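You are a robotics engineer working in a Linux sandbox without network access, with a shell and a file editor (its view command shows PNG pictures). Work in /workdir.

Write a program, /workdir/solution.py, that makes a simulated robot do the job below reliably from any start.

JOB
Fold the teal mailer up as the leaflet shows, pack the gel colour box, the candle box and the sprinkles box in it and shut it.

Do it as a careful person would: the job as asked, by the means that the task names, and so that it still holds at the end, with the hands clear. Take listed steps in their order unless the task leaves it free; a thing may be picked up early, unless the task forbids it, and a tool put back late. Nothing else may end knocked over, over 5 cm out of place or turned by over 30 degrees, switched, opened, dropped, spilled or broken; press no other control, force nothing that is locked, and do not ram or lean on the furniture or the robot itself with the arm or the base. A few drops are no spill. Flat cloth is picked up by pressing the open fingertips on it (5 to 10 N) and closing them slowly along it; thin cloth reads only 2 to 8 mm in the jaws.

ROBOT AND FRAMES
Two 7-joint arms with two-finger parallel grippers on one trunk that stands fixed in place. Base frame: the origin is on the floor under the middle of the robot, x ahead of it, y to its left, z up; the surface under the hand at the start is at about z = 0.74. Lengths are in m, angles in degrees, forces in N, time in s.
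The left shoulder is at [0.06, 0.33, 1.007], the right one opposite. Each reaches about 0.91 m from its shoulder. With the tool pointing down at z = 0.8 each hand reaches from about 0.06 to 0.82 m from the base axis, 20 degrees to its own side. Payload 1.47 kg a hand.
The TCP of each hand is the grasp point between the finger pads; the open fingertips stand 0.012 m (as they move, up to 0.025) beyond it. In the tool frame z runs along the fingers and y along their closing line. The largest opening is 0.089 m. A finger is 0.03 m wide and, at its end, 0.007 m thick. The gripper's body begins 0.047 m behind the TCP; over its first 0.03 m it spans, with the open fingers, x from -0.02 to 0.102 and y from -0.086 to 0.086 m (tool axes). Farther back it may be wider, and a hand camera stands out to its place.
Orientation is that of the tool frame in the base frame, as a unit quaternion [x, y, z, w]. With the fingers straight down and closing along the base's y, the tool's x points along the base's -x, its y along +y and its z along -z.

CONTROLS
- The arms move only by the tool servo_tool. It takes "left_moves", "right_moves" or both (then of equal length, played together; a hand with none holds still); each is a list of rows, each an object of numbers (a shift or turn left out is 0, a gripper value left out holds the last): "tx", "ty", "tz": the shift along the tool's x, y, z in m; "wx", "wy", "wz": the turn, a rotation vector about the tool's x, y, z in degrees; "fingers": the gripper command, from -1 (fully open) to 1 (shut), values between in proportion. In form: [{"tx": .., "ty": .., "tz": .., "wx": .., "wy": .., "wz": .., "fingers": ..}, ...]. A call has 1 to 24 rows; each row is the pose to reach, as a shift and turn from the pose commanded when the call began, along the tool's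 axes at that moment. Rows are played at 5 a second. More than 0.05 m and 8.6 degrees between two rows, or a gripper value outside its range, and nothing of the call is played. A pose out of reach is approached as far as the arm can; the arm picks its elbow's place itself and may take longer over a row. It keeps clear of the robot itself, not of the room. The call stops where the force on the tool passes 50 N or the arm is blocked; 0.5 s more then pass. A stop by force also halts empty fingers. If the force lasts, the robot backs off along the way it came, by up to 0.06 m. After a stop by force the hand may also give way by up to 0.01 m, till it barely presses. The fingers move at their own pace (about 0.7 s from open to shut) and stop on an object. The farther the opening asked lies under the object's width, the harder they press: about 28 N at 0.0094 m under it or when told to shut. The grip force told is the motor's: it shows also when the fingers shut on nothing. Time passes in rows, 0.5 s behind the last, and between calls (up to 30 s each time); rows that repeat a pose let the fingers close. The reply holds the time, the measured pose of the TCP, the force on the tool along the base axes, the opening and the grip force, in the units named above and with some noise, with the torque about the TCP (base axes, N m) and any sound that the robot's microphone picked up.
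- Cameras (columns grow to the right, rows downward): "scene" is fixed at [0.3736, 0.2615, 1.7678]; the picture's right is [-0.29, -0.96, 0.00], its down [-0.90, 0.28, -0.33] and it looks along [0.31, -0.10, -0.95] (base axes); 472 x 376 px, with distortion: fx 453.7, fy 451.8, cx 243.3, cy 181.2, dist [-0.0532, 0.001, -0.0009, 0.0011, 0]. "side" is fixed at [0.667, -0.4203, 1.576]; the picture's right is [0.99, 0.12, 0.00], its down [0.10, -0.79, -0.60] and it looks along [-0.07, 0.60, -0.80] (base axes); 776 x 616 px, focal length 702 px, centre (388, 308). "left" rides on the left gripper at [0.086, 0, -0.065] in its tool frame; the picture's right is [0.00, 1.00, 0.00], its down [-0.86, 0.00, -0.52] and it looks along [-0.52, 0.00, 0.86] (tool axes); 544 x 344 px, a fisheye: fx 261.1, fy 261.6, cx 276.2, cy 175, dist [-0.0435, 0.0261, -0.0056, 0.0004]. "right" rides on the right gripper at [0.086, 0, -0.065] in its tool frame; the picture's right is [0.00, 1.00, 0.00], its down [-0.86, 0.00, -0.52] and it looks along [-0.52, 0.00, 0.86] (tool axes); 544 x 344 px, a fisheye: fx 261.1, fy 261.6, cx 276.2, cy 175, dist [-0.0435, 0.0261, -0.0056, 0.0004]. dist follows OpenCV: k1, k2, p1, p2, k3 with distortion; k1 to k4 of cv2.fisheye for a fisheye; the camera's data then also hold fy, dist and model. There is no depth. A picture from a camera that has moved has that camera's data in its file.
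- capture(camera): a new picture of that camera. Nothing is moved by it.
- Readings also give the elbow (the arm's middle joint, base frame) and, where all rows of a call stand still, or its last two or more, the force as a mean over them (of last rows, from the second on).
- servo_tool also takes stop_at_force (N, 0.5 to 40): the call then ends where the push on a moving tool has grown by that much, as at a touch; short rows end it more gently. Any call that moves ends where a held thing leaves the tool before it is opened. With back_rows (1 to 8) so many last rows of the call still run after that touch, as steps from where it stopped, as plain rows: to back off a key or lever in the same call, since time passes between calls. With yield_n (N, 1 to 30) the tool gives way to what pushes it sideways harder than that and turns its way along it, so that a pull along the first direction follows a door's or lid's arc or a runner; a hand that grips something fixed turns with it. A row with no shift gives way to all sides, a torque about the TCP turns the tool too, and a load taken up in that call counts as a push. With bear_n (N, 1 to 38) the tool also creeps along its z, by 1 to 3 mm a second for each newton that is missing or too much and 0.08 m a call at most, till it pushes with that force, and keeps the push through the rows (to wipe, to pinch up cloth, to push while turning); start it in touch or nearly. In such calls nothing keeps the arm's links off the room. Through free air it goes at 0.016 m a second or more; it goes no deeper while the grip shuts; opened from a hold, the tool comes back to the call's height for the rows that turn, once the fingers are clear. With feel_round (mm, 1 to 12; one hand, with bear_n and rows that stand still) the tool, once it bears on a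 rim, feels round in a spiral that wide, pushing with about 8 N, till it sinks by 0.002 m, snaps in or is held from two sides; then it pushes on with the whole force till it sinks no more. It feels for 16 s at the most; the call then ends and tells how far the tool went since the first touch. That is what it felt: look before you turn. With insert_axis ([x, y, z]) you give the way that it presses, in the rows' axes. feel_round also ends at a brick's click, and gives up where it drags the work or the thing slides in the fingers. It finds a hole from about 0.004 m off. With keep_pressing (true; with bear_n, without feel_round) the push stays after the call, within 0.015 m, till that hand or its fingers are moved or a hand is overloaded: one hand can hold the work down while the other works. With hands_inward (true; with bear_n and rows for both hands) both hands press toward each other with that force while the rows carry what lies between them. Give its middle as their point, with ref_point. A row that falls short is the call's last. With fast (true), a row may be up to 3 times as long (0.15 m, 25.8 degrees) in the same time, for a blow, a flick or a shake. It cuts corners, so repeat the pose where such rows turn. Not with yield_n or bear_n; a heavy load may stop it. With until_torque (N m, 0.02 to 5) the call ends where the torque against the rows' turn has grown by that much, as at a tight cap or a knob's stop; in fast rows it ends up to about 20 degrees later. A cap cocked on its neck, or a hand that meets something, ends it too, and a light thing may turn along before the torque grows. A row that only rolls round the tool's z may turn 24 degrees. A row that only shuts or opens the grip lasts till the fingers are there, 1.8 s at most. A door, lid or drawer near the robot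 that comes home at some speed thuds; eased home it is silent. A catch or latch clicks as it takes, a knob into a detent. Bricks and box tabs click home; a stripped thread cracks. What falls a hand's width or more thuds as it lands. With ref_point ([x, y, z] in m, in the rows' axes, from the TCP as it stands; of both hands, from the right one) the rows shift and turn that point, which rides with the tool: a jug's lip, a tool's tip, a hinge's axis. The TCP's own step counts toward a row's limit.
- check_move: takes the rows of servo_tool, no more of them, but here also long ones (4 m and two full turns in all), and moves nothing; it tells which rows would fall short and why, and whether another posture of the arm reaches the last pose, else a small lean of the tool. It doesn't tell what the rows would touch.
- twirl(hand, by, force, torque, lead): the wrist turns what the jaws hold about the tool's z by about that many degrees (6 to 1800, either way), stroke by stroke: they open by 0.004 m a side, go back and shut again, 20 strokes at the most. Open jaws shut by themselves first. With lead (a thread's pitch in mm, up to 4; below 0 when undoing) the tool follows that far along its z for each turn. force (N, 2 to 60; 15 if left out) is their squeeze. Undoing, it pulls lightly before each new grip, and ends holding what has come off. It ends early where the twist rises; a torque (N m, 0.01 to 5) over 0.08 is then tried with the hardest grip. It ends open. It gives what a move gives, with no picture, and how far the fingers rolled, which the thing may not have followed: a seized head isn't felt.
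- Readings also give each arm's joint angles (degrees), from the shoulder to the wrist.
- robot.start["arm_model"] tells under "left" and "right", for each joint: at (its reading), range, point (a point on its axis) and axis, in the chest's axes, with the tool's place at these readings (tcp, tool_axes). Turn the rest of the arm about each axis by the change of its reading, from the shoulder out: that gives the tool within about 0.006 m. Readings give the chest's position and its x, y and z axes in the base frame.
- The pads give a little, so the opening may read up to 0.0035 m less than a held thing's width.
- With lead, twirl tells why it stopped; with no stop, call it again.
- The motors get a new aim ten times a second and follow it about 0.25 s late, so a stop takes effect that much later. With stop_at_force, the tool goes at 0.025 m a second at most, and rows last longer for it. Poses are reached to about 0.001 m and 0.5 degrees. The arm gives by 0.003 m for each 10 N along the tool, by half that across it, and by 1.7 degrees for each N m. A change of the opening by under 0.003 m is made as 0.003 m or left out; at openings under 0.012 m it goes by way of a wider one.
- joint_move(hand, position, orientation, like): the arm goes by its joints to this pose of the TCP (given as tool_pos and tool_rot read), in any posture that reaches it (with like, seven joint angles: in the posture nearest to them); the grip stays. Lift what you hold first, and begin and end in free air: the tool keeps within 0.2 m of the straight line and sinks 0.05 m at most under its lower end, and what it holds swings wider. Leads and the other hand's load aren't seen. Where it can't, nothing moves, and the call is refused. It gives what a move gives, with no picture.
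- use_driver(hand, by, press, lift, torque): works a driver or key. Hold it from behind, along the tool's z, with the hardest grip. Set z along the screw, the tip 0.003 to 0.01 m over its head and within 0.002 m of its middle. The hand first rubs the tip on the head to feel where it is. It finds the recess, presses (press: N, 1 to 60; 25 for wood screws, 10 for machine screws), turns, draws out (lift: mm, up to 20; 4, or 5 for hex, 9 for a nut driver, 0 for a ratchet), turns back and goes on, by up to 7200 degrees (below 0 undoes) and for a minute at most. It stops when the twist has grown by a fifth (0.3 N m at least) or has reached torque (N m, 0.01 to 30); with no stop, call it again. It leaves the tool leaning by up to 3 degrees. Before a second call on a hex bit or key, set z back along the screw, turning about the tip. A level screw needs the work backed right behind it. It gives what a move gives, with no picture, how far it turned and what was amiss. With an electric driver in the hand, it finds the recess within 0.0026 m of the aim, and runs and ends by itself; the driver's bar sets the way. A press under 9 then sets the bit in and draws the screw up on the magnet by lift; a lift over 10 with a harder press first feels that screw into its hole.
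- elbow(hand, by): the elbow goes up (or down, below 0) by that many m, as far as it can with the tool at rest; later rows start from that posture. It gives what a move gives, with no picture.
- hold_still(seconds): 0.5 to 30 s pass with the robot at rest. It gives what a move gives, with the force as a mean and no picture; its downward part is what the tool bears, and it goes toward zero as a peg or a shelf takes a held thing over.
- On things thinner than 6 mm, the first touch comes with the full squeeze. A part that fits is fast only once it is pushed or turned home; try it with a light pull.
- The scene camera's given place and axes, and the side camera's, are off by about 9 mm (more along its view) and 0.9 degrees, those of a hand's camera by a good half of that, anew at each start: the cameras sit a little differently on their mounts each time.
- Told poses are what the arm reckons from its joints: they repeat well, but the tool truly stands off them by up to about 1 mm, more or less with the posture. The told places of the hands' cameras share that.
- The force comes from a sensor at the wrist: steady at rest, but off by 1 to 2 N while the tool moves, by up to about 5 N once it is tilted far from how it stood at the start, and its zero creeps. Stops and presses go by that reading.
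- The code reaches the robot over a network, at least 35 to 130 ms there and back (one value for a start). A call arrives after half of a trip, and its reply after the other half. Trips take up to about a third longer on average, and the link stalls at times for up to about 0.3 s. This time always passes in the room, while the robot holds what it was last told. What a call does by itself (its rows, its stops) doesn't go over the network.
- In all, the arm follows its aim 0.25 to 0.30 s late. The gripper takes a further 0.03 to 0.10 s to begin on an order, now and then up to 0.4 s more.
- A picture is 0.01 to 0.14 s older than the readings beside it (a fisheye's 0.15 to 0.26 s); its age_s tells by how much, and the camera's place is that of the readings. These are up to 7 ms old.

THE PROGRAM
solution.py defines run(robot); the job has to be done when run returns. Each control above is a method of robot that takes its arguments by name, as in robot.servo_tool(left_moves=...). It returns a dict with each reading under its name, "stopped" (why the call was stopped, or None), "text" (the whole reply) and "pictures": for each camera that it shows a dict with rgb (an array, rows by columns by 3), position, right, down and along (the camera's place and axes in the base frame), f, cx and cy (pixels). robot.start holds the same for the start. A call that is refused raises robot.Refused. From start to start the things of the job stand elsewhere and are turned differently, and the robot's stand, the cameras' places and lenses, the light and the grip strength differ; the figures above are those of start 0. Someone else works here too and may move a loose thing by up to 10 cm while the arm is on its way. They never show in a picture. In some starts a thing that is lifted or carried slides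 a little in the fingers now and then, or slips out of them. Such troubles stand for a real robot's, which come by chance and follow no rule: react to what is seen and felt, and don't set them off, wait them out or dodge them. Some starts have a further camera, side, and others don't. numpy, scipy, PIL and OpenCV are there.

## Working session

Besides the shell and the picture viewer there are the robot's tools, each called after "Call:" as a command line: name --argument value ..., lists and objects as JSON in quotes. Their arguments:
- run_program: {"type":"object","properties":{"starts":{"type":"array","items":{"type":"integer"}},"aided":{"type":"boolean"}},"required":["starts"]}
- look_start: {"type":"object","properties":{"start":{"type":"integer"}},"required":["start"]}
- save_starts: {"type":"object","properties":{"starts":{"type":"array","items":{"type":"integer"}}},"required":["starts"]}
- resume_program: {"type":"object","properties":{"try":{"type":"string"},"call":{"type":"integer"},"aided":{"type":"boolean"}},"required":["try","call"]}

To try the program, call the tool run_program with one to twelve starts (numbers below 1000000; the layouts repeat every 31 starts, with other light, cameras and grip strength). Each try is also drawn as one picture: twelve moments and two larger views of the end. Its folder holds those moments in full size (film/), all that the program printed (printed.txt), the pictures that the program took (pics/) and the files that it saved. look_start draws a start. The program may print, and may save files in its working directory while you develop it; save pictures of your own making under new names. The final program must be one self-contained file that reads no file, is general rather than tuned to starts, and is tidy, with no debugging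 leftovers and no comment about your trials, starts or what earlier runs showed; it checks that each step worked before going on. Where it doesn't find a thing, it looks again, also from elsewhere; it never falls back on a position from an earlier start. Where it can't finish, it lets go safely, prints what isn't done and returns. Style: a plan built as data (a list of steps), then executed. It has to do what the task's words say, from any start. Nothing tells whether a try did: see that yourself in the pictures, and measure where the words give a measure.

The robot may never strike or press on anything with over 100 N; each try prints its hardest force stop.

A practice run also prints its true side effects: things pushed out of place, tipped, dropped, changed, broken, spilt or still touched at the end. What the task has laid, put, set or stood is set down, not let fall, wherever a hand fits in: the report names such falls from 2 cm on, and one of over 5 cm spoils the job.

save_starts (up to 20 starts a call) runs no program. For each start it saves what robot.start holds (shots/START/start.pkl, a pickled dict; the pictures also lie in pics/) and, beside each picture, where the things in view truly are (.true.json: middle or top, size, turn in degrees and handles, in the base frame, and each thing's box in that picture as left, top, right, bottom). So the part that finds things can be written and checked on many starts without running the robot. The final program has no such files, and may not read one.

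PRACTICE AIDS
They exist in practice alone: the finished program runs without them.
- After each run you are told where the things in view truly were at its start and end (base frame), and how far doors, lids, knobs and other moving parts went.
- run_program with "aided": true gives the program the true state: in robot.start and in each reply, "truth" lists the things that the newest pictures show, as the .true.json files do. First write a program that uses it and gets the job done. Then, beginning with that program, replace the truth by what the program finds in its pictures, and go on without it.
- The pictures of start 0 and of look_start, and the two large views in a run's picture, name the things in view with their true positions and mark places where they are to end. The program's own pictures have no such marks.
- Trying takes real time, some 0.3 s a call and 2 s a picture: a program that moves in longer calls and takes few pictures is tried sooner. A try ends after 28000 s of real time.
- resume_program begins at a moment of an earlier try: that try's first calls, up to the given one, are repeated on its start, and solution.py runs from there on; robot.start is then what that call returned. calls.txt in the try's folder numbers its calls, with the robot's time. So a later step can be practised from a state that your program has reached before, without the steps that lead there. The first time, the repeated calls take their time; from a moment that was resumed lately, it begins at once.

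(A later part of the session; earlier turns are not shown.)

View /workdir/v/a.png

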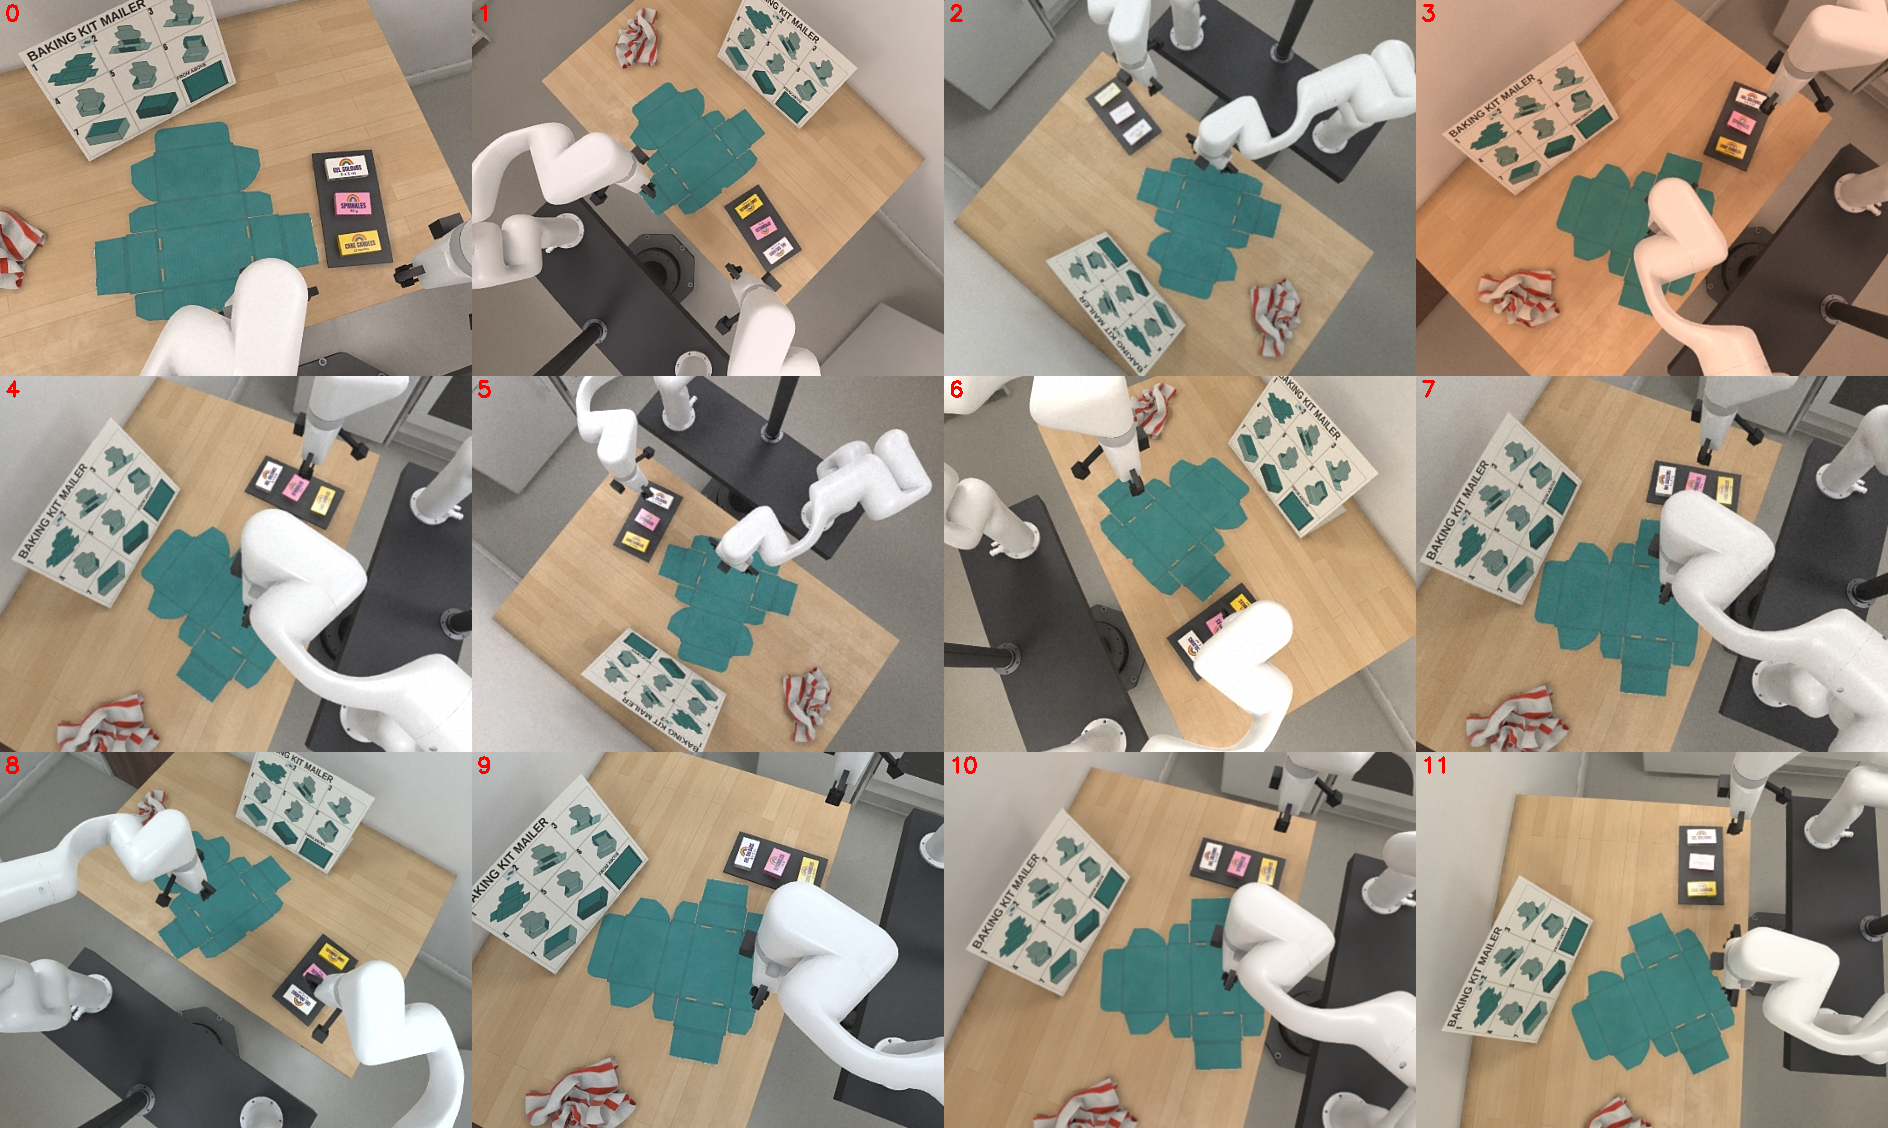

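```bash
cd /workdir; python3 - <<'E'
import pickle,cv2,numpy as np
ims=[]
for s in [1,2,3,5,8,19]:
    d=pickle.load(open(f'shots/{s}/start.pkl','rb'))
    im=d['pictures']['side']['rgb'][:,:,::-1].copy()
    cv2.putText(im,str(s),(5,20),0,0.7,(0,0,255),2)
    ims.append(cv2.resize(im,(660,524),interpolation=cv2.INTER_AREA))
cv2.imwrite('v/a.png',np.vstack([np.hstack(ims[i*3:i*3+3]) for i in range(2)]))
for s in range(31):
    d=pickle.load(open(f'shots/{s}/start.pkl','rb'))
    print(s,d['pictures']['scene']['position'],d['pictures']['side']['position'],d['left_tool_pos'],d['right_tool_pos'])
E
```

```text
0 [0.3736 0.2615 1.7678] [ 0.667  -0.4203  1.576 ] [0.407, 0.2216, 1.0298] [0.3876, -0.0535, 1.0625]
1 [0.481  0.0019 1.8282] [0.2521 0.7089 1.5351] [0.4111, 0.2141, 1.0636] [0.4259, -0.1802, 1.0818]
2 [0.7084 0.206  2.1545] [0.2505 1.3278 1.8491] [0.4565, 0.0745, 1.0371] [0.4083, -0.218, 1.0824]
3 [0.3995 0.199  1.8311] [0.5771 0.7581 1.4869] [0.4431, 0.1349, 1.0322] [0.4354, -0.2584, 1.0523]
4 [0.3779 0.3525 1.7342] [-0.0044  0.6451  1.363 ] [0.4157, 0.2034, 1.0751] [0.4366, -0.1529, 1.0078]
5 [0.5744 0.2348 2.1629] [0.3589 0.7876 1.5231] [0.4241, 0.1854, 1.021] [0.4213, -0.1922, 1.012]
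6 [ 0.35   -0.2573  1.7558] [0.1142 0.7038 1.4358] [0.4287, 0.1735, 1.0765] [0.4799, -0.2623, 0.9898]
7 [0.3667 0.4164 1.7404] [0.0165 0.7261 1.375 ] [0.4038, 0.2265, 1.0493] [0.4483, -0.1128, 1.0004]
8 [ 0.2539 -0.1415  1.7668] [0.0267 0.7004 1.3952] [0.4801, 0.1879, 0.9916] [0.4203, -0.2721, 1.0297]
9 [0.4791 0.4905 1.6996] [0.2345 1.1547 1.5151] [0.4498, 0.3032, 1.0459] [0.4359, -0.1554, 1.0477]
10 [0.4783 0.3084 1.7272] [0.3574 0.9746 1.6229] [0.455, 0.0837, 1.0087] [0.4356, -0.3084, 1.0213]
11 [0.5723 0.29   1.8232] [-0.1665 -0.3936  1.8258] [0.4201, 0.1951, 1.0434] [0.4259, -0.182, 1.0636]
12 [ 0.4538 -0.1008  1.7359] [0.3834 0.7872 1.4417] [0.4238, 0.1865, 1.0694] [0.5828, -0.197, 0.9796]
13 [ 0.718  -0.1197  1.8454] [ 0.259  -1.3507  1.8123] [0.4348, 0.1585, 1.0349] [0.4363, -0.154, 0.991]
14 [0.4746 0.224  1.7972] [0.1808 0.6409 1.4304] [0.4502, 0.1066, 1.0508] [0.5471, -0.3532, 0.9947]
15 [0.4996 0.1145 1.8425] [0.4201 0.9332 1.3693] [0.4168, 0.201, 1.0456] [0.4323, -0.1647, 1.0394]
16 [ 0.5169 -0.0762  1.7841] [0.1139 1.0587 1.5289] [0.4302, 0.171, 1.0031] [0.4441, -0.1305, 1.0561]
17 [0.5241 0.3547 2.1414] [-0.1214  0.9366  1.5739] [0.4424, 0.1353, 1.0467] [0.5, -0.2653, 1.008]
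18 [ 0.4515 -0.1602  1.8268] [ 0.8241 -0.6845  1.8817] [0.4826, 0.2287, 0.9795] [0.3665, -0.1378, 1.0831]
19 [0.2117 0.193  2.094 ] [-0.3503 -0.4874  1.6012] [0.4548, 0.0845, 0.9827] [0.4423, -0.3208, 1.0005]
20 [0.3535 0.3897 1.7759] [-0.0151 -0.5043  1.9031] [0.4161, 0.2025, 1.0167] [0.3739, -0.1152, 1.0703]
21 [ 0.2199 -0.0225  2.1107] [0.3346 1.0727 1.5196] [0.4872, 0.0836, 1.0711] [0.4275, -0.3199, 1.02]
22 [ 0.2513 -0.1795  1.7258] [-0.0912  0.9454  1.5173] [0.5117, 0.1875, 0.982] [0.5856, -0.2936, 0.9892]
23 [0.441  0.2591 1.7332] [0.1138 0.6265 1.342 ] [0.4466, 0.121, 1.053] [0.4031, -0.2273, 1.03]
24 [0.4923 0.426  1.7598] [0.3144 1.0509 1.7059] [0.4281, 0.1757, 1.0026] [0.4311, -0.1689, 1.0014]
25 [0.7563 0.1559 1.7565] [0.105  0.9972 1.5916] [0.4389, 0.1472, 1.0189] [0.4891, -0.2269, 0.9893]
26 [0.2395 0.3339 2.1048] [0.1265 0.6605 1.4653] [0.4392, 0.1462, 1.0137] [0.4075, -0.2198, 1.0826]
27 [0.2219 0.211  2.089 ] [-0.0696 -0.5576  1.771 ] [0.4274, 0.178, 1.0013] [0.575, -0.2817, 0.9829]
28 [0.2909 0.2833 1.7767] [-0.1641  0.9115  1.5185] [0.4336, 0.1619, 1.0607] [0.422, -0.1904, 1.0601]
29 [0.3842 0.3782 1.7515] [0.4027 0.8637 1.3655] [0.4161, 0.2027, 1.08] [0.4419, -0.1366, 0.9877]
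30 [ 0.3678 -0.1943  1.7157] [0.4161 0.7635 1.3781] [0.4283, 0.1746, 1.0722] [0.4252, -0.1824, 1.0133]
```

View /workdir/v/a.png

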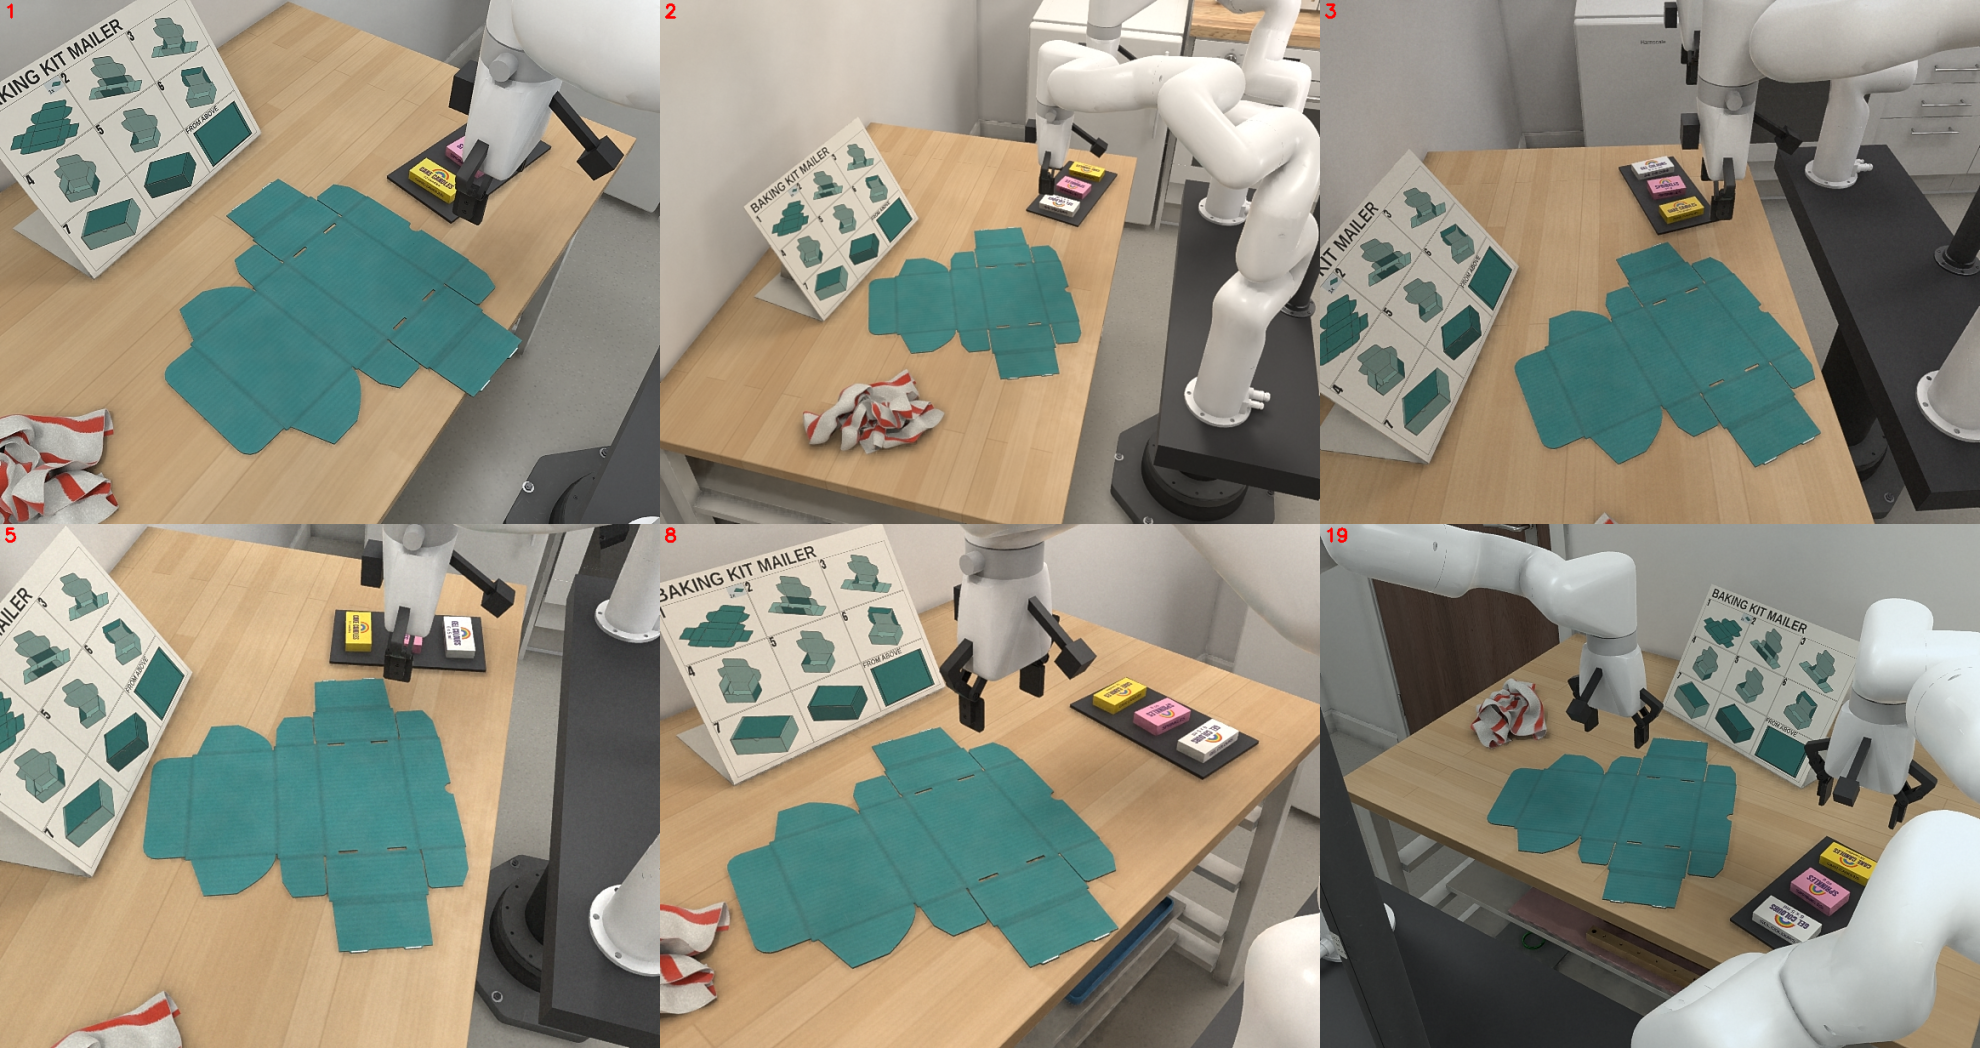

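```bash
mkdir -p /workdir/dev; cd /workdir/dev; cat > geo.py <<'E'
import numpy as np, cv2
from scipy.spatial.transform import Rotation as Rot

def cam_axes(p):
    M=np.array([p['right'],p['down'],p['along']],float)
    u,_,vt=np.linalg.svd(M)
    return u@vt
def project(p,P):
    P=np.atleast_2d(np.asarray(P,float))
    c=(P-np.asarray(p['position']))@cam_axes(p).T
    fx=p['f'];fy=p.get('fy',fx);m=p.get('model')
    if m=='fisheye':
        r=np.hypot(c[:,0],c[:,1]);th=np.arctan2(r,c[:,2]);k=p['dist']
        td=th*(1+k[0]*th**2+k[1]*th**4+k[2]*th**6+k[3]*th**8)
        x=c[:,0]*td/np.maximum(r,1e-9);y=c[:,1]*td/np.maximum(r,1e-9)
    else:
        x=c[:,0]/c[:,2];y=c[:,1]/c[:,2]
        if m is not None:
            k1,k2,p1,p2,k3=p['dist'];r2=x*x+y*y;g=1+k1*r2+k2*r2**2+k3*r2**3
            x,y=x*g+2*p1*x*y+p2*(r2+2*x*x),y*g+p1*(r2+2*y*y)+2*p2*x*y
    return np.stack([fx*x+p['cx'],fy*y+p['cy']],1)
def rays(p,uv):
    uv=np.atleast_2d(np.asarray(uv,float))
    fx=p['f'];fy=p.get('fy',fx);m=p.get('model')
    x=(uv[:,0]-p['cx'])/fx;y=(uv[:,1]-p['cy'])/fy
    if m=='fisheye':
        td=np.hypot(x,y);th=td.copy();k=p['dist']
        for _ in range(12): th=td/(1+k[0]*th**2+k[1]*th**4+k[2]*th**6+k[3]*th**8)
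        s=np.sin(th)/np.maximum(td,1e-9)
        d=np.stack([x*s,y*s,np.cos(th)],1)
    else:
        if m is not None:
            K=np.array([[fx,0,p['cx']],[0,fy,p['cy']],[0,0,1]])
            q=cv2.undistortPoints(uv[:,None],K,np.asarray(p['dist']))[:,0];x,y=q[:,0],q[:,1]
        d=np.stack([x,y,np.ones_like(x)],1);d/=np.linalg.norm(d,axis=1)[:,None]
    return d@cam_axes(p)
def on_plane(p,uv,z):
    d=rays(p,uv);o=np.asarray(p['position'])
    return o+d*((z-o[2])/d[:,2])[:,None]
E
python3 - <<'E'
import pickle,sys
sys.path.insert(0,'/workdir/dev')
from geo import *
d=pickle.load(open('/workdir/shots/8/start.pkl','rb'))
p=d['pictures']['side']
k=776/660
print(on_plane(p,[[(738-660)*k,(783-524)*k],[(945-660)*k,(693-524)*k]],0.74))
cv2.imwrite('/workdir/v/a.png',cv2.resize(p['rgb'][0:320,0:350,::-1],None,fx=3.5,fy=3.5,interpolation=cv2.INTER_CUBIC))
E
```

```text
[[ 0.89691468  0.32695028  0.74      ]
 [ 0.86281176 -0.07458514  0.74      ]]
```

View /workdir/v/a.png

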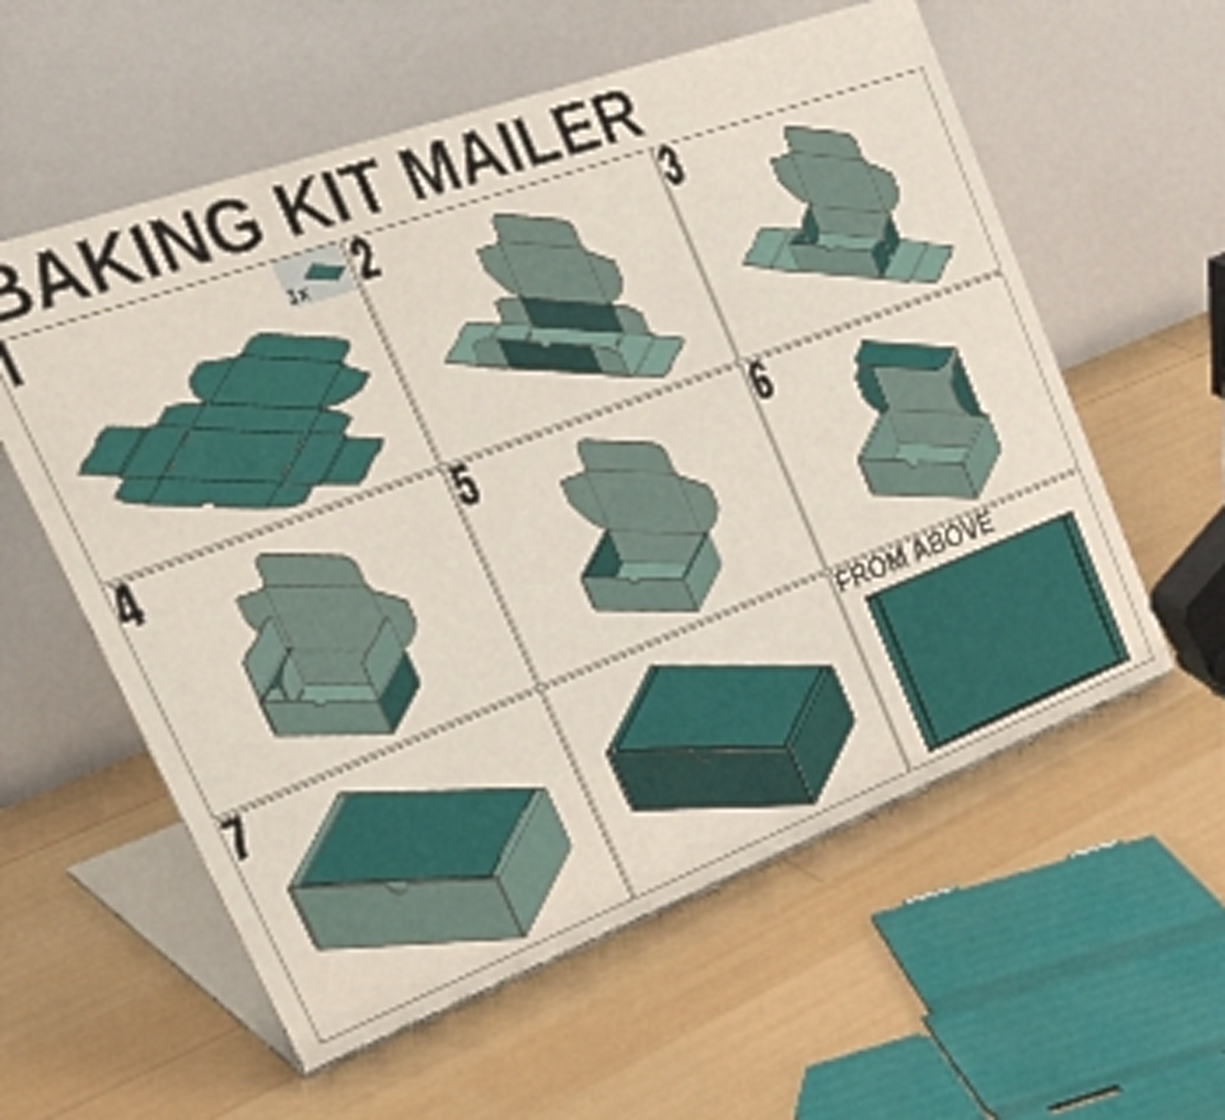

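```bash
cd /workdir; python3 - <<'E'
import json,glob,numpy as np,collections
A=collections.defaultdict(list)
for s in range(31):
    T={}
    for f in glob.glob(f'shots/{s}/pics/*.true.json'):
        for t in json.load(open(f))['things']: T[t['name']]=t
    m=T['teal mailer'];c=np.array(m['centre']);a=np.radians(m['yaw'])
    R=np.array([[np.cos(a),np.sin(a),0],[-np.sin(a),np.cos(a),0],[0,0,1]])
    for n,t in T.items():
        if 'pivot' in t:
            A[n].append(np.r_[R@(t['centre']-c)*1000,R@(t['pivot']-c)*1000,R@t['axis'],t['shut_open'],R@(t.get('handles',[c])[0]-c)*1000])
        else: A[n].append(np.zeros(1))
np.set_printoptions(precision=1,suppress=True,linewidth=200)
for n in sorted(A): print(n,len(A[n]),np.mean(A[n],0))
E
python3 - <<'E'
import pickle,sys,json
sys.path.insert(0,'/workdir/dev')
from geo import *
s=5
d=pickle.load(open(f'/workdir/shots/{s}/start.pkl','rb'))
m=[t for t in json.load(open(f'/workdir/shots/{s}/pics/000_side.true.json'))['things'] if t['name']=='teal mailer'][0]
c=np.array(m['centre']);a=np.radians(m['yaw'])
R=np.array([[np.cos(a),np.sin(a),0],[-np.sin(a),np.cos(a),0],[0,0,1]])
X,Y=np.meshgrid(np.arange(-0.28,0.28,0.0005),np.arange(0.36,-0.16,-0.0005))
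P=np.stack([X.ravel(),Y.ravel(),np.full(X.size,0.002)],1)@R+c
p=d['pictures']['side']
uv=project(p,P).astype(np.float32)
im=cv2.remap(p['rgb'][:,:,::-1],uv[:,0].reshape(X.shape),uv[:,1].reshape(X.shape),cv2.INTER_CUBIC)
cv2.imwrite('/workdir/v/a.png',im)
E
```

```text
black slate board 29 [0.]
candle box 31 [0.]
gel colour box 31 [0.]
sprinkles box 31 [0.]
teal mailer 31 [0.]
teal mailer back wall 31 [ -0.2 100.7   0.   -0.2  66.4   0.    1.    0.    0.   90.    0.    0.    0.    0. ]
teal mailer front wall 31 [  -0.  -100.3    0.     0.1  -66.4    0.    -1.    -0.     0.    90.     0.     0.     0.     0. ]
teal mailer inside 31 [0.]
teal mailer left back ear 18 [-135.3   99.2    0.  -105.1  101.2    0.    -0.     1.     0.    90.     0.  -159.6   95.1    0. ]
teal mailer left front ear 30 [-134.9  -99.5    0.  -104.8 -101.4    0.    -0.     1.     0.    90.     0.  -159.4  -95.4    0. ]
teal mailer left inner wall 13 [-216.6    0.1    0.  -183.3    0.2    0.     0.     1.     0.    90.     0.  -242.5    0.1    0. ]
teal mailer left lid wing 6 [-122.3  200.8    0.   -96.5  198.     0.     0.     1.     0.    90.     0.  -147.6  214.8    0. ]
teal mailer left outer wall 31 [-142.5   -0.2    0.  -108.4   -0.2    0.    -0.     1.     0.    90.     0.     0.     0.     0. ]
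teal mailer left wall top 26 [-180.    -0.4    0.  -176.2   -0.2    0.    -0.     1.     0.    90.     0.     0.     0.     0. ]
teal mailer lid 8 [ -0.1 199.8   0.    0.1 134.8   0.    1.   -0.    0.   90.    0.    0.    0.    0. ]
teal mailer right back ear 21 [134.9  99.2   0.  104.9 101.3   0.    0.   -1.    0.   90.    0.  159.2  95.3   0. ]
teal mailer right front ear 26 [ 135.1  -99.     0.   105.1 -101.1    0.     0.    -1.     0.    90.     0.   159.5  -95.     0. ]
teal mailer right inner wall 20 [216.6   0.4   0.  183.    0.4   0.    0.   -1.    0.   90.    0.  242.4   0.6   0. ]
teal mailer right lid wing 1 [121.9 201.    0.   96.  198.    0.    0.   -1.    0.   90.    0.  147.7 215.1   0. ]
teal mailer right outer wall 27 [142.4   0.2   0.  108.3   0.2   0.    0.   -1.    0.   90.    0.    0.    0.    0. ]
teal mailer right wall top 22 [179.7   0.2   0.  176.2   0.3   0.    0.   -1.    0.   90.    0.    0.    0.    0. ]
```

View /workdir/v/a.png

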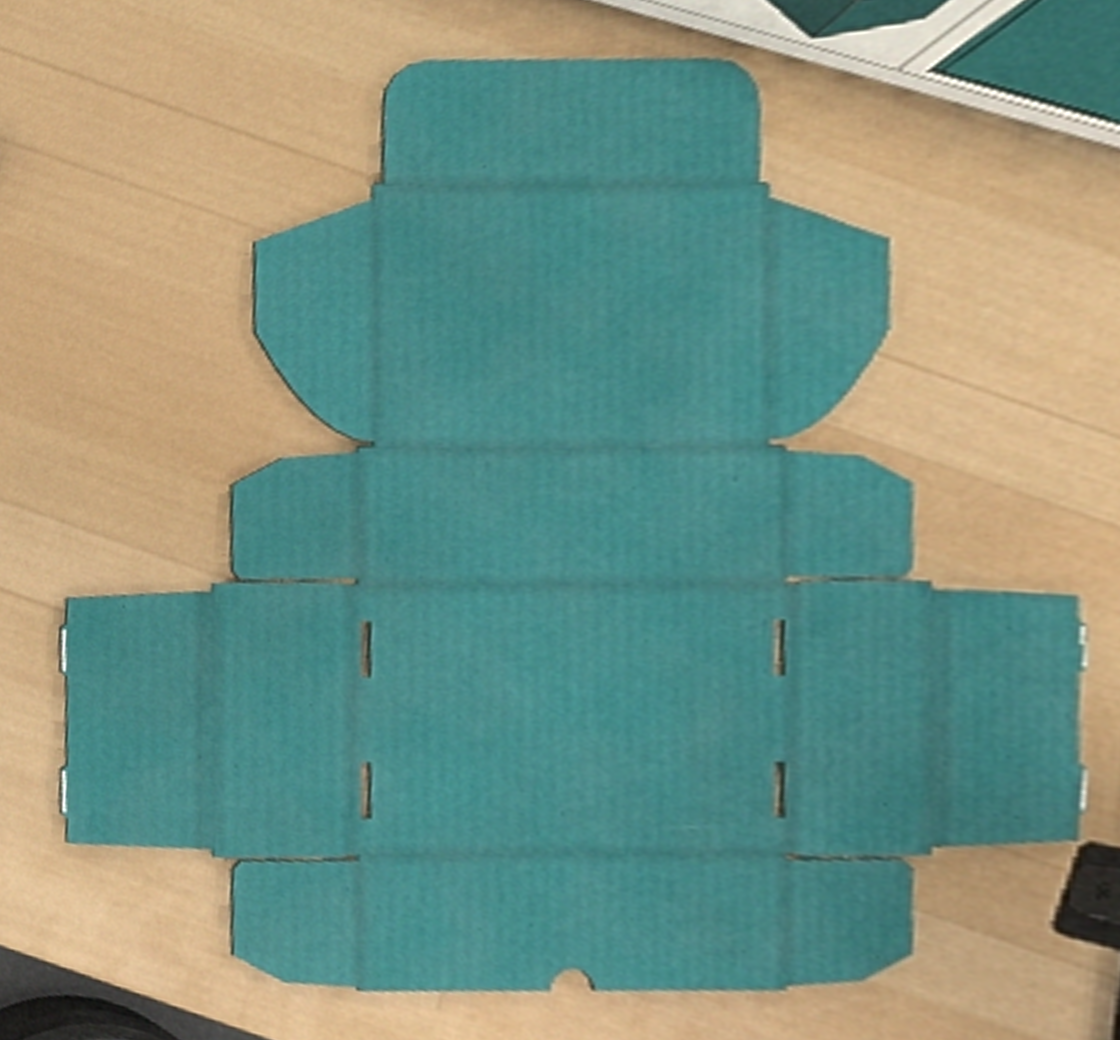

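```bash
cd /workdir/dev; cat > lib.py <<'E'
import pickle, time
HANDS=('left','right')
def unit(v):
    v=np.asarray(v,float);return v/np.linalg.norm(v)
def rot(axis,deg): return Rot.from_rotvec(unit(axis)*np.radians(deg)).as_matrix()
def tool(z,x):
    """tool frame with fingers along z and camera side toward x"""
    z=unit(z);x=np.asarray(x,float);x=unit(x-z*(x@z));return np.stack([x,np.cross(z,x),z],1)
def angle(A,B): return np.degrees(np.linalg.norm(Rot.from_matrix(A.T@B).as_rotvec()))
def grip(w): return float(np.clip(1-2*w/0.089,-1,1))
class Rig:
    def __init__(s,robot):
        s.robot=robot;s.last=robot.start;s.cmd={};s.sync();s.n=0;s.T={}
        s.take_truth(robot.start)
    def take_truth(s,r):
        t=r.get('truth')
        if t:
            for x in (t['things'] if isinstance(t,dict) and 'things' in t else t): s.T[x['name']]=x
    def pose(s,h): return np.array(s.last[h+'_tool_pos']),Rot.from_quat(s.last[h+'_tool_rot']).as_matrix()
    def force(s,h): return np.array(s.last[h+'_force'])
    def sync(s,*hs):
        for h in hs or HANDS: s.cmd[h]=s.pose(h)
    def rows(s,h,path):
        p0,R0=s.cmd[h];out=[]
        for p,R,g in path:
            t=R0.T@(p-p0);w=np.degrees(Rot.from_matrix(R0.T@R).as_rotvec())
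            r=dict(zip(('tx','ty','tz','wx','wy','wz'),map(float,np.r_[t,w])))
            if g is not None: r['fingers']=grip(g)
            out.append(r)
        return out
    def go(s,step=0.04,turn=8.0,left=None,right=None,**kw):
        ways={h:w for h,w in (('left',left),('right',right)) if w is not None}
        ways={h:(w if isinstance(w,list) else [w]) for h,w in ways.items()}
        cur={h:s.cmd[h] for h in ways};path={h:[] for h in ways}
        for i in range(max(map(len,ways.values()))):
            tg={}
            for h,w in ways.items():
                e=w[min(i,len(w)-1)];e=tuple(e)+(None,)*(3-len(e))
                tg[h]=(cur[h][0] if e[0] is None else np.asarray(e[0],float),cur[h][1] if e[1] is None else e[1],e[2])
            n=max(1,*[int(np.ceil(max(np.linalg.norm(tg[h][0]-cur[h][0])/step,angle(cur[h][1],tg[h][1])/turn)-1e-6)) for h in ways])
            for h in ways:
                p0,R0=cur[h];p,R,g=tg[h];w=Rot.from_matrix(R0.T@R).as_rotvec()
                for k in range(1,n+1): path[h].append((p0+(p-p0)*k/n,R0@Rot.from_rotvec(w*k/n).as_matrix(),g))
                cur[h]=(p,R)
        N=len(next(iter(path.values())))
        for i in range(0,N,20):
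            r=s.robot.servo_tool(**{h+'_moves':s.rows(h,path[h][i:i+20]) for h in ways},**kw)
            s.last=r;s.n+=1;s.take_truth(r)
            if r['stopped']:
                print('STOP',r['stopped']);s.sync(*ways);return r['stopped']
            for h in ways: s.cmd[h]=path[h][min(i+19,N-1)][:2]
        if 'bear_n' in kw or 'yield_n' in kw: s.sync(*ways)
    def jump(s,h,p,R,**kw):
        r=s.robot.joint_move(hand=h,position=list(map(float,p)),orientation=list(map(float,Rot.from_matrix(R).as_quat())),**kw)
        s.last=r;s.n+=1;s.sync(h)
        if r['stopped']: print('STOP',r['stopped'])
    def pic(s,c):
        r=s.robot.capture(camera=c);s.n+=1;s.take_truth(r);s.lastpic=r
        return r['pictures'][c]
def mailer_frame(rig):
    m=rig.T['teal mailer'];return np.array(m['centre'][:2]+[0.74]),rot([0,0,1],m['yaw'])
np.set_printoptions(precision=4,suppress=True,linewidth=200)
E
cat > mk <<'E'
#!/bin/bash
cd /workdir/dev; cat geo.py lib.py "$@" > ../solution.py
E
chmod +x mk
cat > e1.py <<'E'
def run(robot):
    print(robot.start['truth'])
    rig=Rig(robot);c,M=mailer_frame(rig)
    P={}
    D=tool([0,0,-1],[-1,0,0])
    V=tool([-0.52,0,-0.86],[-1,0,0])
    rig.go(right=([0.4,-0.3,1.05],D))
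    print(rig.last['text']);print(rig.last.keys(),rig.last['pictures'].keys());print(rig.last.get('truth'))
    for i,(x,y,z) in enumerate([(0,0.08,0.33),(0.13,-0.03,0.16),(-0.13,-0.03,0.16),(0.07,0.2,0.18),(-0.07,0.2,0.18)]):
        cam=c+M@[x,y,z]
        rig.go(left=(cam-V@[0.086,0,-0.065],V))
        print(rig.cmd['left'][0],rig.pose('left')[0],angle(rig.cmd['left'][1],rig.pose('left')[1]),rig.last['clock'])
        P['b%d'%i]=rig.pic('left')
    print(rig.lastpic['text']);print(rig.lastpic.keys())
    # gripper portraits
    H=tool([0,0.86,0.52],[0,0,-1]) 
    H=tool([0,0.5,-0.86],[0,0,-1]) 
    for j,x in enumerate([[-1,0,0],[0,1,0]]):
        L=tool([0,0,-1],x)
        rig.go(left=([0.45,0.1,0.95],L,0.089),right=(np.array([0.45,-0.09,0.99])-H@[0.086,0,-0.065],H))
        for w in (0.089,0.04,0.0):
            rig.go(left=[(None,None,w)]*2)
            print(w,rig.last['left_grip_width'],rig.last['left_grasp_force'])
            P['g%d_%d'%(j,w*1000)]=dict(rig.pic('right'),L=rig.pose('left'))
    pickle.dump(P,open('P.pkl','wb'))
E
./mk e1.py
```

```text
(no output)
```

Call:
run_program --starts '[14]' --aided true

```text
start 14: the program ran to its end; ended at 28 s after 25 calls; force stops 0; side effects: none; picture: runs/003_start14/film.png
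truly, at the start (base frame, m): teal mailer middle [0.506, 0.13, 0.741], turned -87.0 degrees; gel colour box middle [0.45, -0.387, 0.757], turned 148.0 degrees; teal mailer inside top [0.51, 0.13, 0.743], turned -87.0 degrees; candle box middle [0.552, -0.234, 0.757], turned 149.0 degrees; sprinkles box middle [0.501, -0.31, 0.758], turned 142.0 degrees; black slate board middle [0.501, -0.31, 0.744], turned 146.0 degrees; teal mailer front wall middle [0.406, 0.124, 0.741], turned to 0.0 degrees (shut 90.0, open 0.0); teal mailer right front ear middle [0.415, -0.011, 0.741], turned to -0.0 degrees (shut 90.0, open 0.0); teal mailer right outer wall middle [0.515, -0.012, 0.741], turned to 0.0 degrees (shut 90.0, open 0.0); teal mailer back wall middle [0.607, 0.136, 0.741], turned to -0.0 degrees (shut 90.0, open 0.0); teal mailer left front ear middle [0.399, 0.259, 0.741], turned to -0.0 degrees (shut 90.0, open 0.0); teal mailer right wall top middle [0.517, -0.05, 0.741], turned to 0.0 degrees (shut 90.0, open 0.0); teal mailer left outer wall middle [0.498, 0.272, 0.741], turned to 0.0 degrees (shut 90.0, open 0.0); teal mailer right back ear middle [0.613, 0.001, 0.741], turned to 0.0 degrees (shut 90.0, open 0.0); teal mailer right inner wall middle [0.519, -0.086, 0.741], turned to 0.0 degrees (shut 90.0, open 0.0); teal mailer left wall top middle [0.495, 0.309, 0.741], turned to 0.0 degrees (shut 90.0, open 0.0)
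truly, at the end (base frame, m): teal mailer middle [0.506, 0.13, 0.741], turned -87.0 degrees; gel colour box middle [0.45, -0.387, 0.757], turned 148.0 degrees; teal mailer inside top [0.51, 0.13, 0.743], turned -87.0 degrees; candle box middle [0.552, -0.234, 0.757], turned 149.0 degrees; sprinkles box middle [0.501, -0.31, 0.758], turned 142.0 degrees; teal mailer front wall middle [0.406, 0.124, 0.741], turned to 0.0 degrees (shut 90.0, open 0.0); teal mailer left front ear middle [0.399, 0.259, 0.741], turned to -0.0 degrees (shut 90.0, open 0.0); teal mailer right front ear middle [0.415, -0.011, 0.741], turned to -0.0 degrees (shut 90.0, open 0.0); teal mailer right outer wall middle [0.515, -0.012, 0.741], turned to 0.0 degrees (shut 90.0, open 0.0); teal mailer right wall top middle [0.517, -0.05, 0.741], turned to 0.0 degrees (shut 90.0, open 0.0); teal mailer right inner wall middle [0.519, -0.086, 0.741], turned to 0.0 degrees (shut 90.0, open 0.0); teal mailer left outer wall middle [0.498, 0.272, 0.741], turned to 0.0 degrees (shut 90.0, open 0.0); teal mailer right back ear middle [0.613, 0.001, 0.741], turned to 0.0 degrees (shut 90.0, open 0.0); teal mailer left wall top middle [0.495, 0.309, 0.741], turned to 0.0 degrees (shut 90.0, open 0.0); teal mailer left inner wall middle [0.493, 0.346, 0.741], turned to 0.0 degrees (shut 90.0, open 0.0); teal mailer back wall middle [0.607, 0.136, 0.741], turned to -0.0 degrees (shut 90.0, open 0.0)
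truly, parts that move: teal mailer front wall turns from 90 (shut) to 0 (open) degrees: 0 at the start, 0 to 0 on the way, 0 at the end; teal mailer right front ear turns from 90 (shut) to 0 (open) degrees: -0 at the start, -0 to -0 on the way, -0 at the end; teal mailer right outer wall turns from 90 (shut) to 0 (open) degrees: 0 at the start, 0 to 0 on the way, 0 at the end; teal mailer back wall turns from 90 (shut) to 0 (open) degrees: -0 at the start, -0 to -0 on the way, -0 at the end; teal mailer left front ear turns from 90 (shut) to 0 (open) degrees: -0 at the start, -0 to -0 on the way, -0 at the end; teal mailer right wall top turns from 90 (shut) to 0 (open) degrees: 0 at the start, 0 to 0 on the way, 0 at the end; teal mailer left outer wall turns from 90 (shut) to 0 (open) degrees: 0 at the start, 0 to 0 on the way, 0 at the end; teal mailer right back ear turns from 90 (shut) to 0 (open) degrees: 0 at the start, 0 to 0 on the way, 0 at the end
.0]}, {'name': 'black slate board', 'centre': [0.501, -0.31, 0.744], 'size': [0.15, 0.28, 0.008], 'yaw': 146.0, 'tilt': 0, 'foot_top_z': [0.74, 0.748]}, {'name': 'teal mailer right front ear', 'centre': [0.415, -0.011, 0.741], 'handles': [[0.421, -0.035, 0.741]], 'moves': 'turns', 'axis': [-1.0, -0.06, 0.0], 'pivot': [0.411, 0.019, 0.741], 'now': -0.0, 'shut_open': [90.0, 0.0]}, {'name': 'teal mailer right outer wall', 'centre': [0.515, -0.012, 0.741], 'moves': 'turns', 'axis': [-1.0, -0.06, 0.0], 'pivot': [0.513, 0.022, 0.741], 'now': 0.0, 'shut_open': [90.0, 0.0]}, {'name': 'teal mailer back wall', 'centre': [0.607, 0.136, 0.741], 'moves': 'turns', 'axis': [0.06, -1.0, 0.0], 'pivot': [0.573, 0.134, 0.741], 'now': -0.0, 'shut_open': [90.0, 0.0]}, {'name': 'teal mailer left front ear', 'centre': [0.399, 0.259, 0.741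], 'handles': [[0.402, 0.283, 0.741]], 'moves': 'turns', 'axis': [1.0, 0.06, 0.0], 'pivot': [0.399, 0.229, 0.741], 'now': -0.0, 'shut_open': [90.0, 0.0]}, {'name': 'teal mailer right wall top', 'centre': [0.517, -0.05, 0.741], 'moves': 'turns', 'axis': [-1.0, -0.06, 0.0], 'pivot': [0.517, -0.046, 0.741], 'now': 0.0, 'shut_open': [90.0, 0.0]}, {'name': 'teal mailer left outer wall', 'centre': [0.498, 0.272, 0.741], 'moves': 'turns', 'axis': [1.0, 0.06, 0.0], 'pivot': [0.5, 0.238, 0.741], 'now': 0.0, 'shut_open': [90.0, 0.0]}, {'name': 'teal mailer right back ear', 'centre': [0.613, 0.001, 0.741], 'handles': [[0.611, -0.023, 0.741]], 'moves': 'turns', 'axis': [-1.0, -0.06, 0.0], 'pivot': [0.614, 0.031, 0.741], 'now': 0.0, 'shut_open': [90.0, 0.0]}, {'name': 'teal mailer right inner wall', 'centre': [0.519, -0.086, 0.741], 'handles': [[0.521, -0.112, 0.741]], 'moves': 'turns', 'axis': [-1.0, -0.06, 0.0], 'pivot': [0.517, -0.053, 0.741], 'now': 0.0, 'shut_open': [90.0, 0.0]}, {'name': 'teal mailer left wall top', 'centre': [0.495, 0.309, 0.741], 'moves': 'turns', 'axis': [1.0, 0.06, 0.0], 'pivot': [0.496, 0.306, 0.741], 'now': 0.0, 'shut_open': [90.0, 0.0]}]
[0.6259 0.1342 0.9699] [0.5967 0.1294 0.9834] 5.2866457773927 3.5
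[ 0.5228 -0.0014  0.7999] [ 0.5087 -0.0066  0.8042] 5.287885675780084 5.8
[0.5092 0.2583 0.7999] [0.4958 0.2525 0.8035] 5.2866457773927 7.9
[0.7494 0.0706 0.8199] [0.6402 0.1391 0.829 ] 5.511013629918769 9.8
[0.742  0.2104 0.8199] [0.6318 0.2784 0.8289] 5.2866457773927 11.4
taken
dict_keys(['stopped', 'text', 'taken', 'truth', 'pictures'])
0.089 0.0889 0.0
0.04 0.0403 0.1
0.0 0.0 21.3
0.089 0.0889 0.1
0.04 0.0395 0.1
0.0 0.0 22.7
```

```bash
cd /workdir/runs/003_start14; ls . pics film; cut -c1-400 printed.txt | head -40; cut -c1-300 calls.txt
```

```text
.:
P.pkl
calls.txt
film
film.png
pics
printed.txt
solution.py

film:
00_0s.png
01_0s.png
02_6s.png
03_6s.png
04_11s.png
05_11s.png
06_17s.png
07_17s.png
08_23s.png
09_23s.png
10_28s.png
11_28s.png

pics:
000_left.json
000_left.png
000_right.json
000_right.png
000_scene.json
000_scene.png
000_side.json
000_side.png
003_left.json
003_left.png
006_left.json
006_left.png
008_left.json
008_left.png
010_left.json
010_left.png
013_left.json
013_left.png
016_right.json
016_right.png
019_right.json
019_right.png
021_right.json
021_right.png
025_right.json
025_right.png
027_right.json
027_right.png
029_right.json
029_right.png
[{'name': 'teal mailer', 'centre': [0.506, 0.13, 0.741], 'size': [0.216, 0.133, 0.003], 'yaw': -87.0, 'tilt': 0, 'foot_top_z': [0.74, 0.743]}, {'name': 'gel colour box', 'centre': [0.45, -0.387, 0.757], 'size': [0.095, 0.05, 0.018], 'yaw': 148.0, 'tilt': 0, 'foot_top_z': [0.748, 0.766]}, {'name': 'teal mailer inside', 'top': [0.51, 0.13, 0.743], 'size': [0.172, 0.106], 'yaw': -87.0}, {'name': 'can
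clock: 1.6
left_tool_pos: [0.4502, 0.1066, 1.0507]
left_tool_rot: [0.0, 1.0, 0.001, 0.0]
left_force: [0.0, 0.1, 0.1]
left_ft_torque: [-0.02, -0.01, -0.01]
left_grip_width: 0.0889
left_grasp_force: 0.2
left_joint angles: [27.9, -5.7, 1.8, 109.5, 0.1, 76.3, -150.3]
left_elbow: [0.0789, 0.318, 1.304]
right_tool_pos: [0.3997, -0.2998, 1.05]
right_tool_rot: [0.0, 1.0, 0.0, 0.004]
right_force: [-0.1, 0.4, -0.1]
right_ft_torque: [-0.07, 0.0, 0.01]
right_grip_width: 0.0889
right_grasp_force: 0.1
right_joint angles: [-64.0, -47.9, 47.0, 126.8, 33.1, 89.9, 151.8]
right_elbow: [0.0102, -0.1388, 1.2299]
right joints allow a turn about the tool's z of: [70.0, -360.0]
chest position: [-0.0001, 0.0001, 1.0071]
chest axes: [[1.0, 0.0, 0.0], [0.0, 1.0, 0.0], [0.0, 0.0, 1.0]]
dict_keys(['stopped', 'text', 'clock', 'left_tool_pos', 'left_tool_rot', 'left_force', 'left_ft_torque', 'left_grip_width', 'left_grasp_force', 'left_joint angles', 'left_elbow', 'right_tool_pos', 'right_tool_rot', 'right_force', 'right_ft_torque', 'right_grip_width', 'right_grasp_force', 'right_joint angles', 'right_elbow', "right joints allow a turn about the tool's z of", 'chest position', 'che
[{'name': 'teal mailer', 'centre': [0.506, 0.13, 0.741], 'size': [0.216, 0.133, 0.003], 'yaw': -87.0, 'tilt': 0, 'foot_top_z': [0.74, 0.743]}, {'name': 'gel colour box', 'centre': [0.45, -0.387, 0.757], 'size': [0.095, 0.05, 0.018], 'yaw': 148.0, 'tilt': 0, 'foot_top_z': [0.748, 0.766]}, {'name': 'teal mailer inside', 'top': [0.51, 0.13, 0.743], 'size': [0.172, 0.106], 'yaw': -87.0}, {'name': 'can
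[0.6259 0.1342 0.9699] [0.5967 0.1294 0.9834] 5.2866457773927 3.5
[ 0.5228 -0.0014  0.7999] [ 0.5087 -0.0066  0.8042] 5.287885675780084 5.8
[0.5092 0.2583 0.7999] [0.4958 0.2525 0.8035] 5.2866457773927 7.9
[0.7494 0.0706 0.8199] [0.6402 0.1391 0.829 ] 5.511013629918769 9.8
[0.742  0.2104 0.8199] [0.6318 0.2784 0.8289] 5.2866457773927 11.4
taken
dict_keys(['stopped', 'text', 'taken', 'truth', 'pictures'])
0.089 0.0889 0.0
0.04 0.0403 0.1
0.0 0.0 21.3
0.089 0.0889 0.1
0.04 0.0395 0.1
0.0 0.0 22.7
1 1.6 s servo_tool
2 3.5 s servo_tool
3 3.6 s capture
4 5.8 s servo_tool
5 5.9 s capture
6 7.9 s servo_tool
7 8.0 s capture
8 9.8 s servo_tool
9 9.9 s capture
10 11.4 s servo_tool
11 11.5 s capture
12 14.9 s servo_tool
13 15.9 s servo_tool
14 16.0 s capture
15 17.5 s servo_tool
16 17.6 s capture
17 19.0 s servo_tool
18 19.1 s capture
19 22.9 s servo_tool
20 24.7 s servo_tool
21 24.8 s capture
22 26.2 s servo_tool
23 26.3 s capture
24 27.8 s servo_tool
25 27.9 s capture
```

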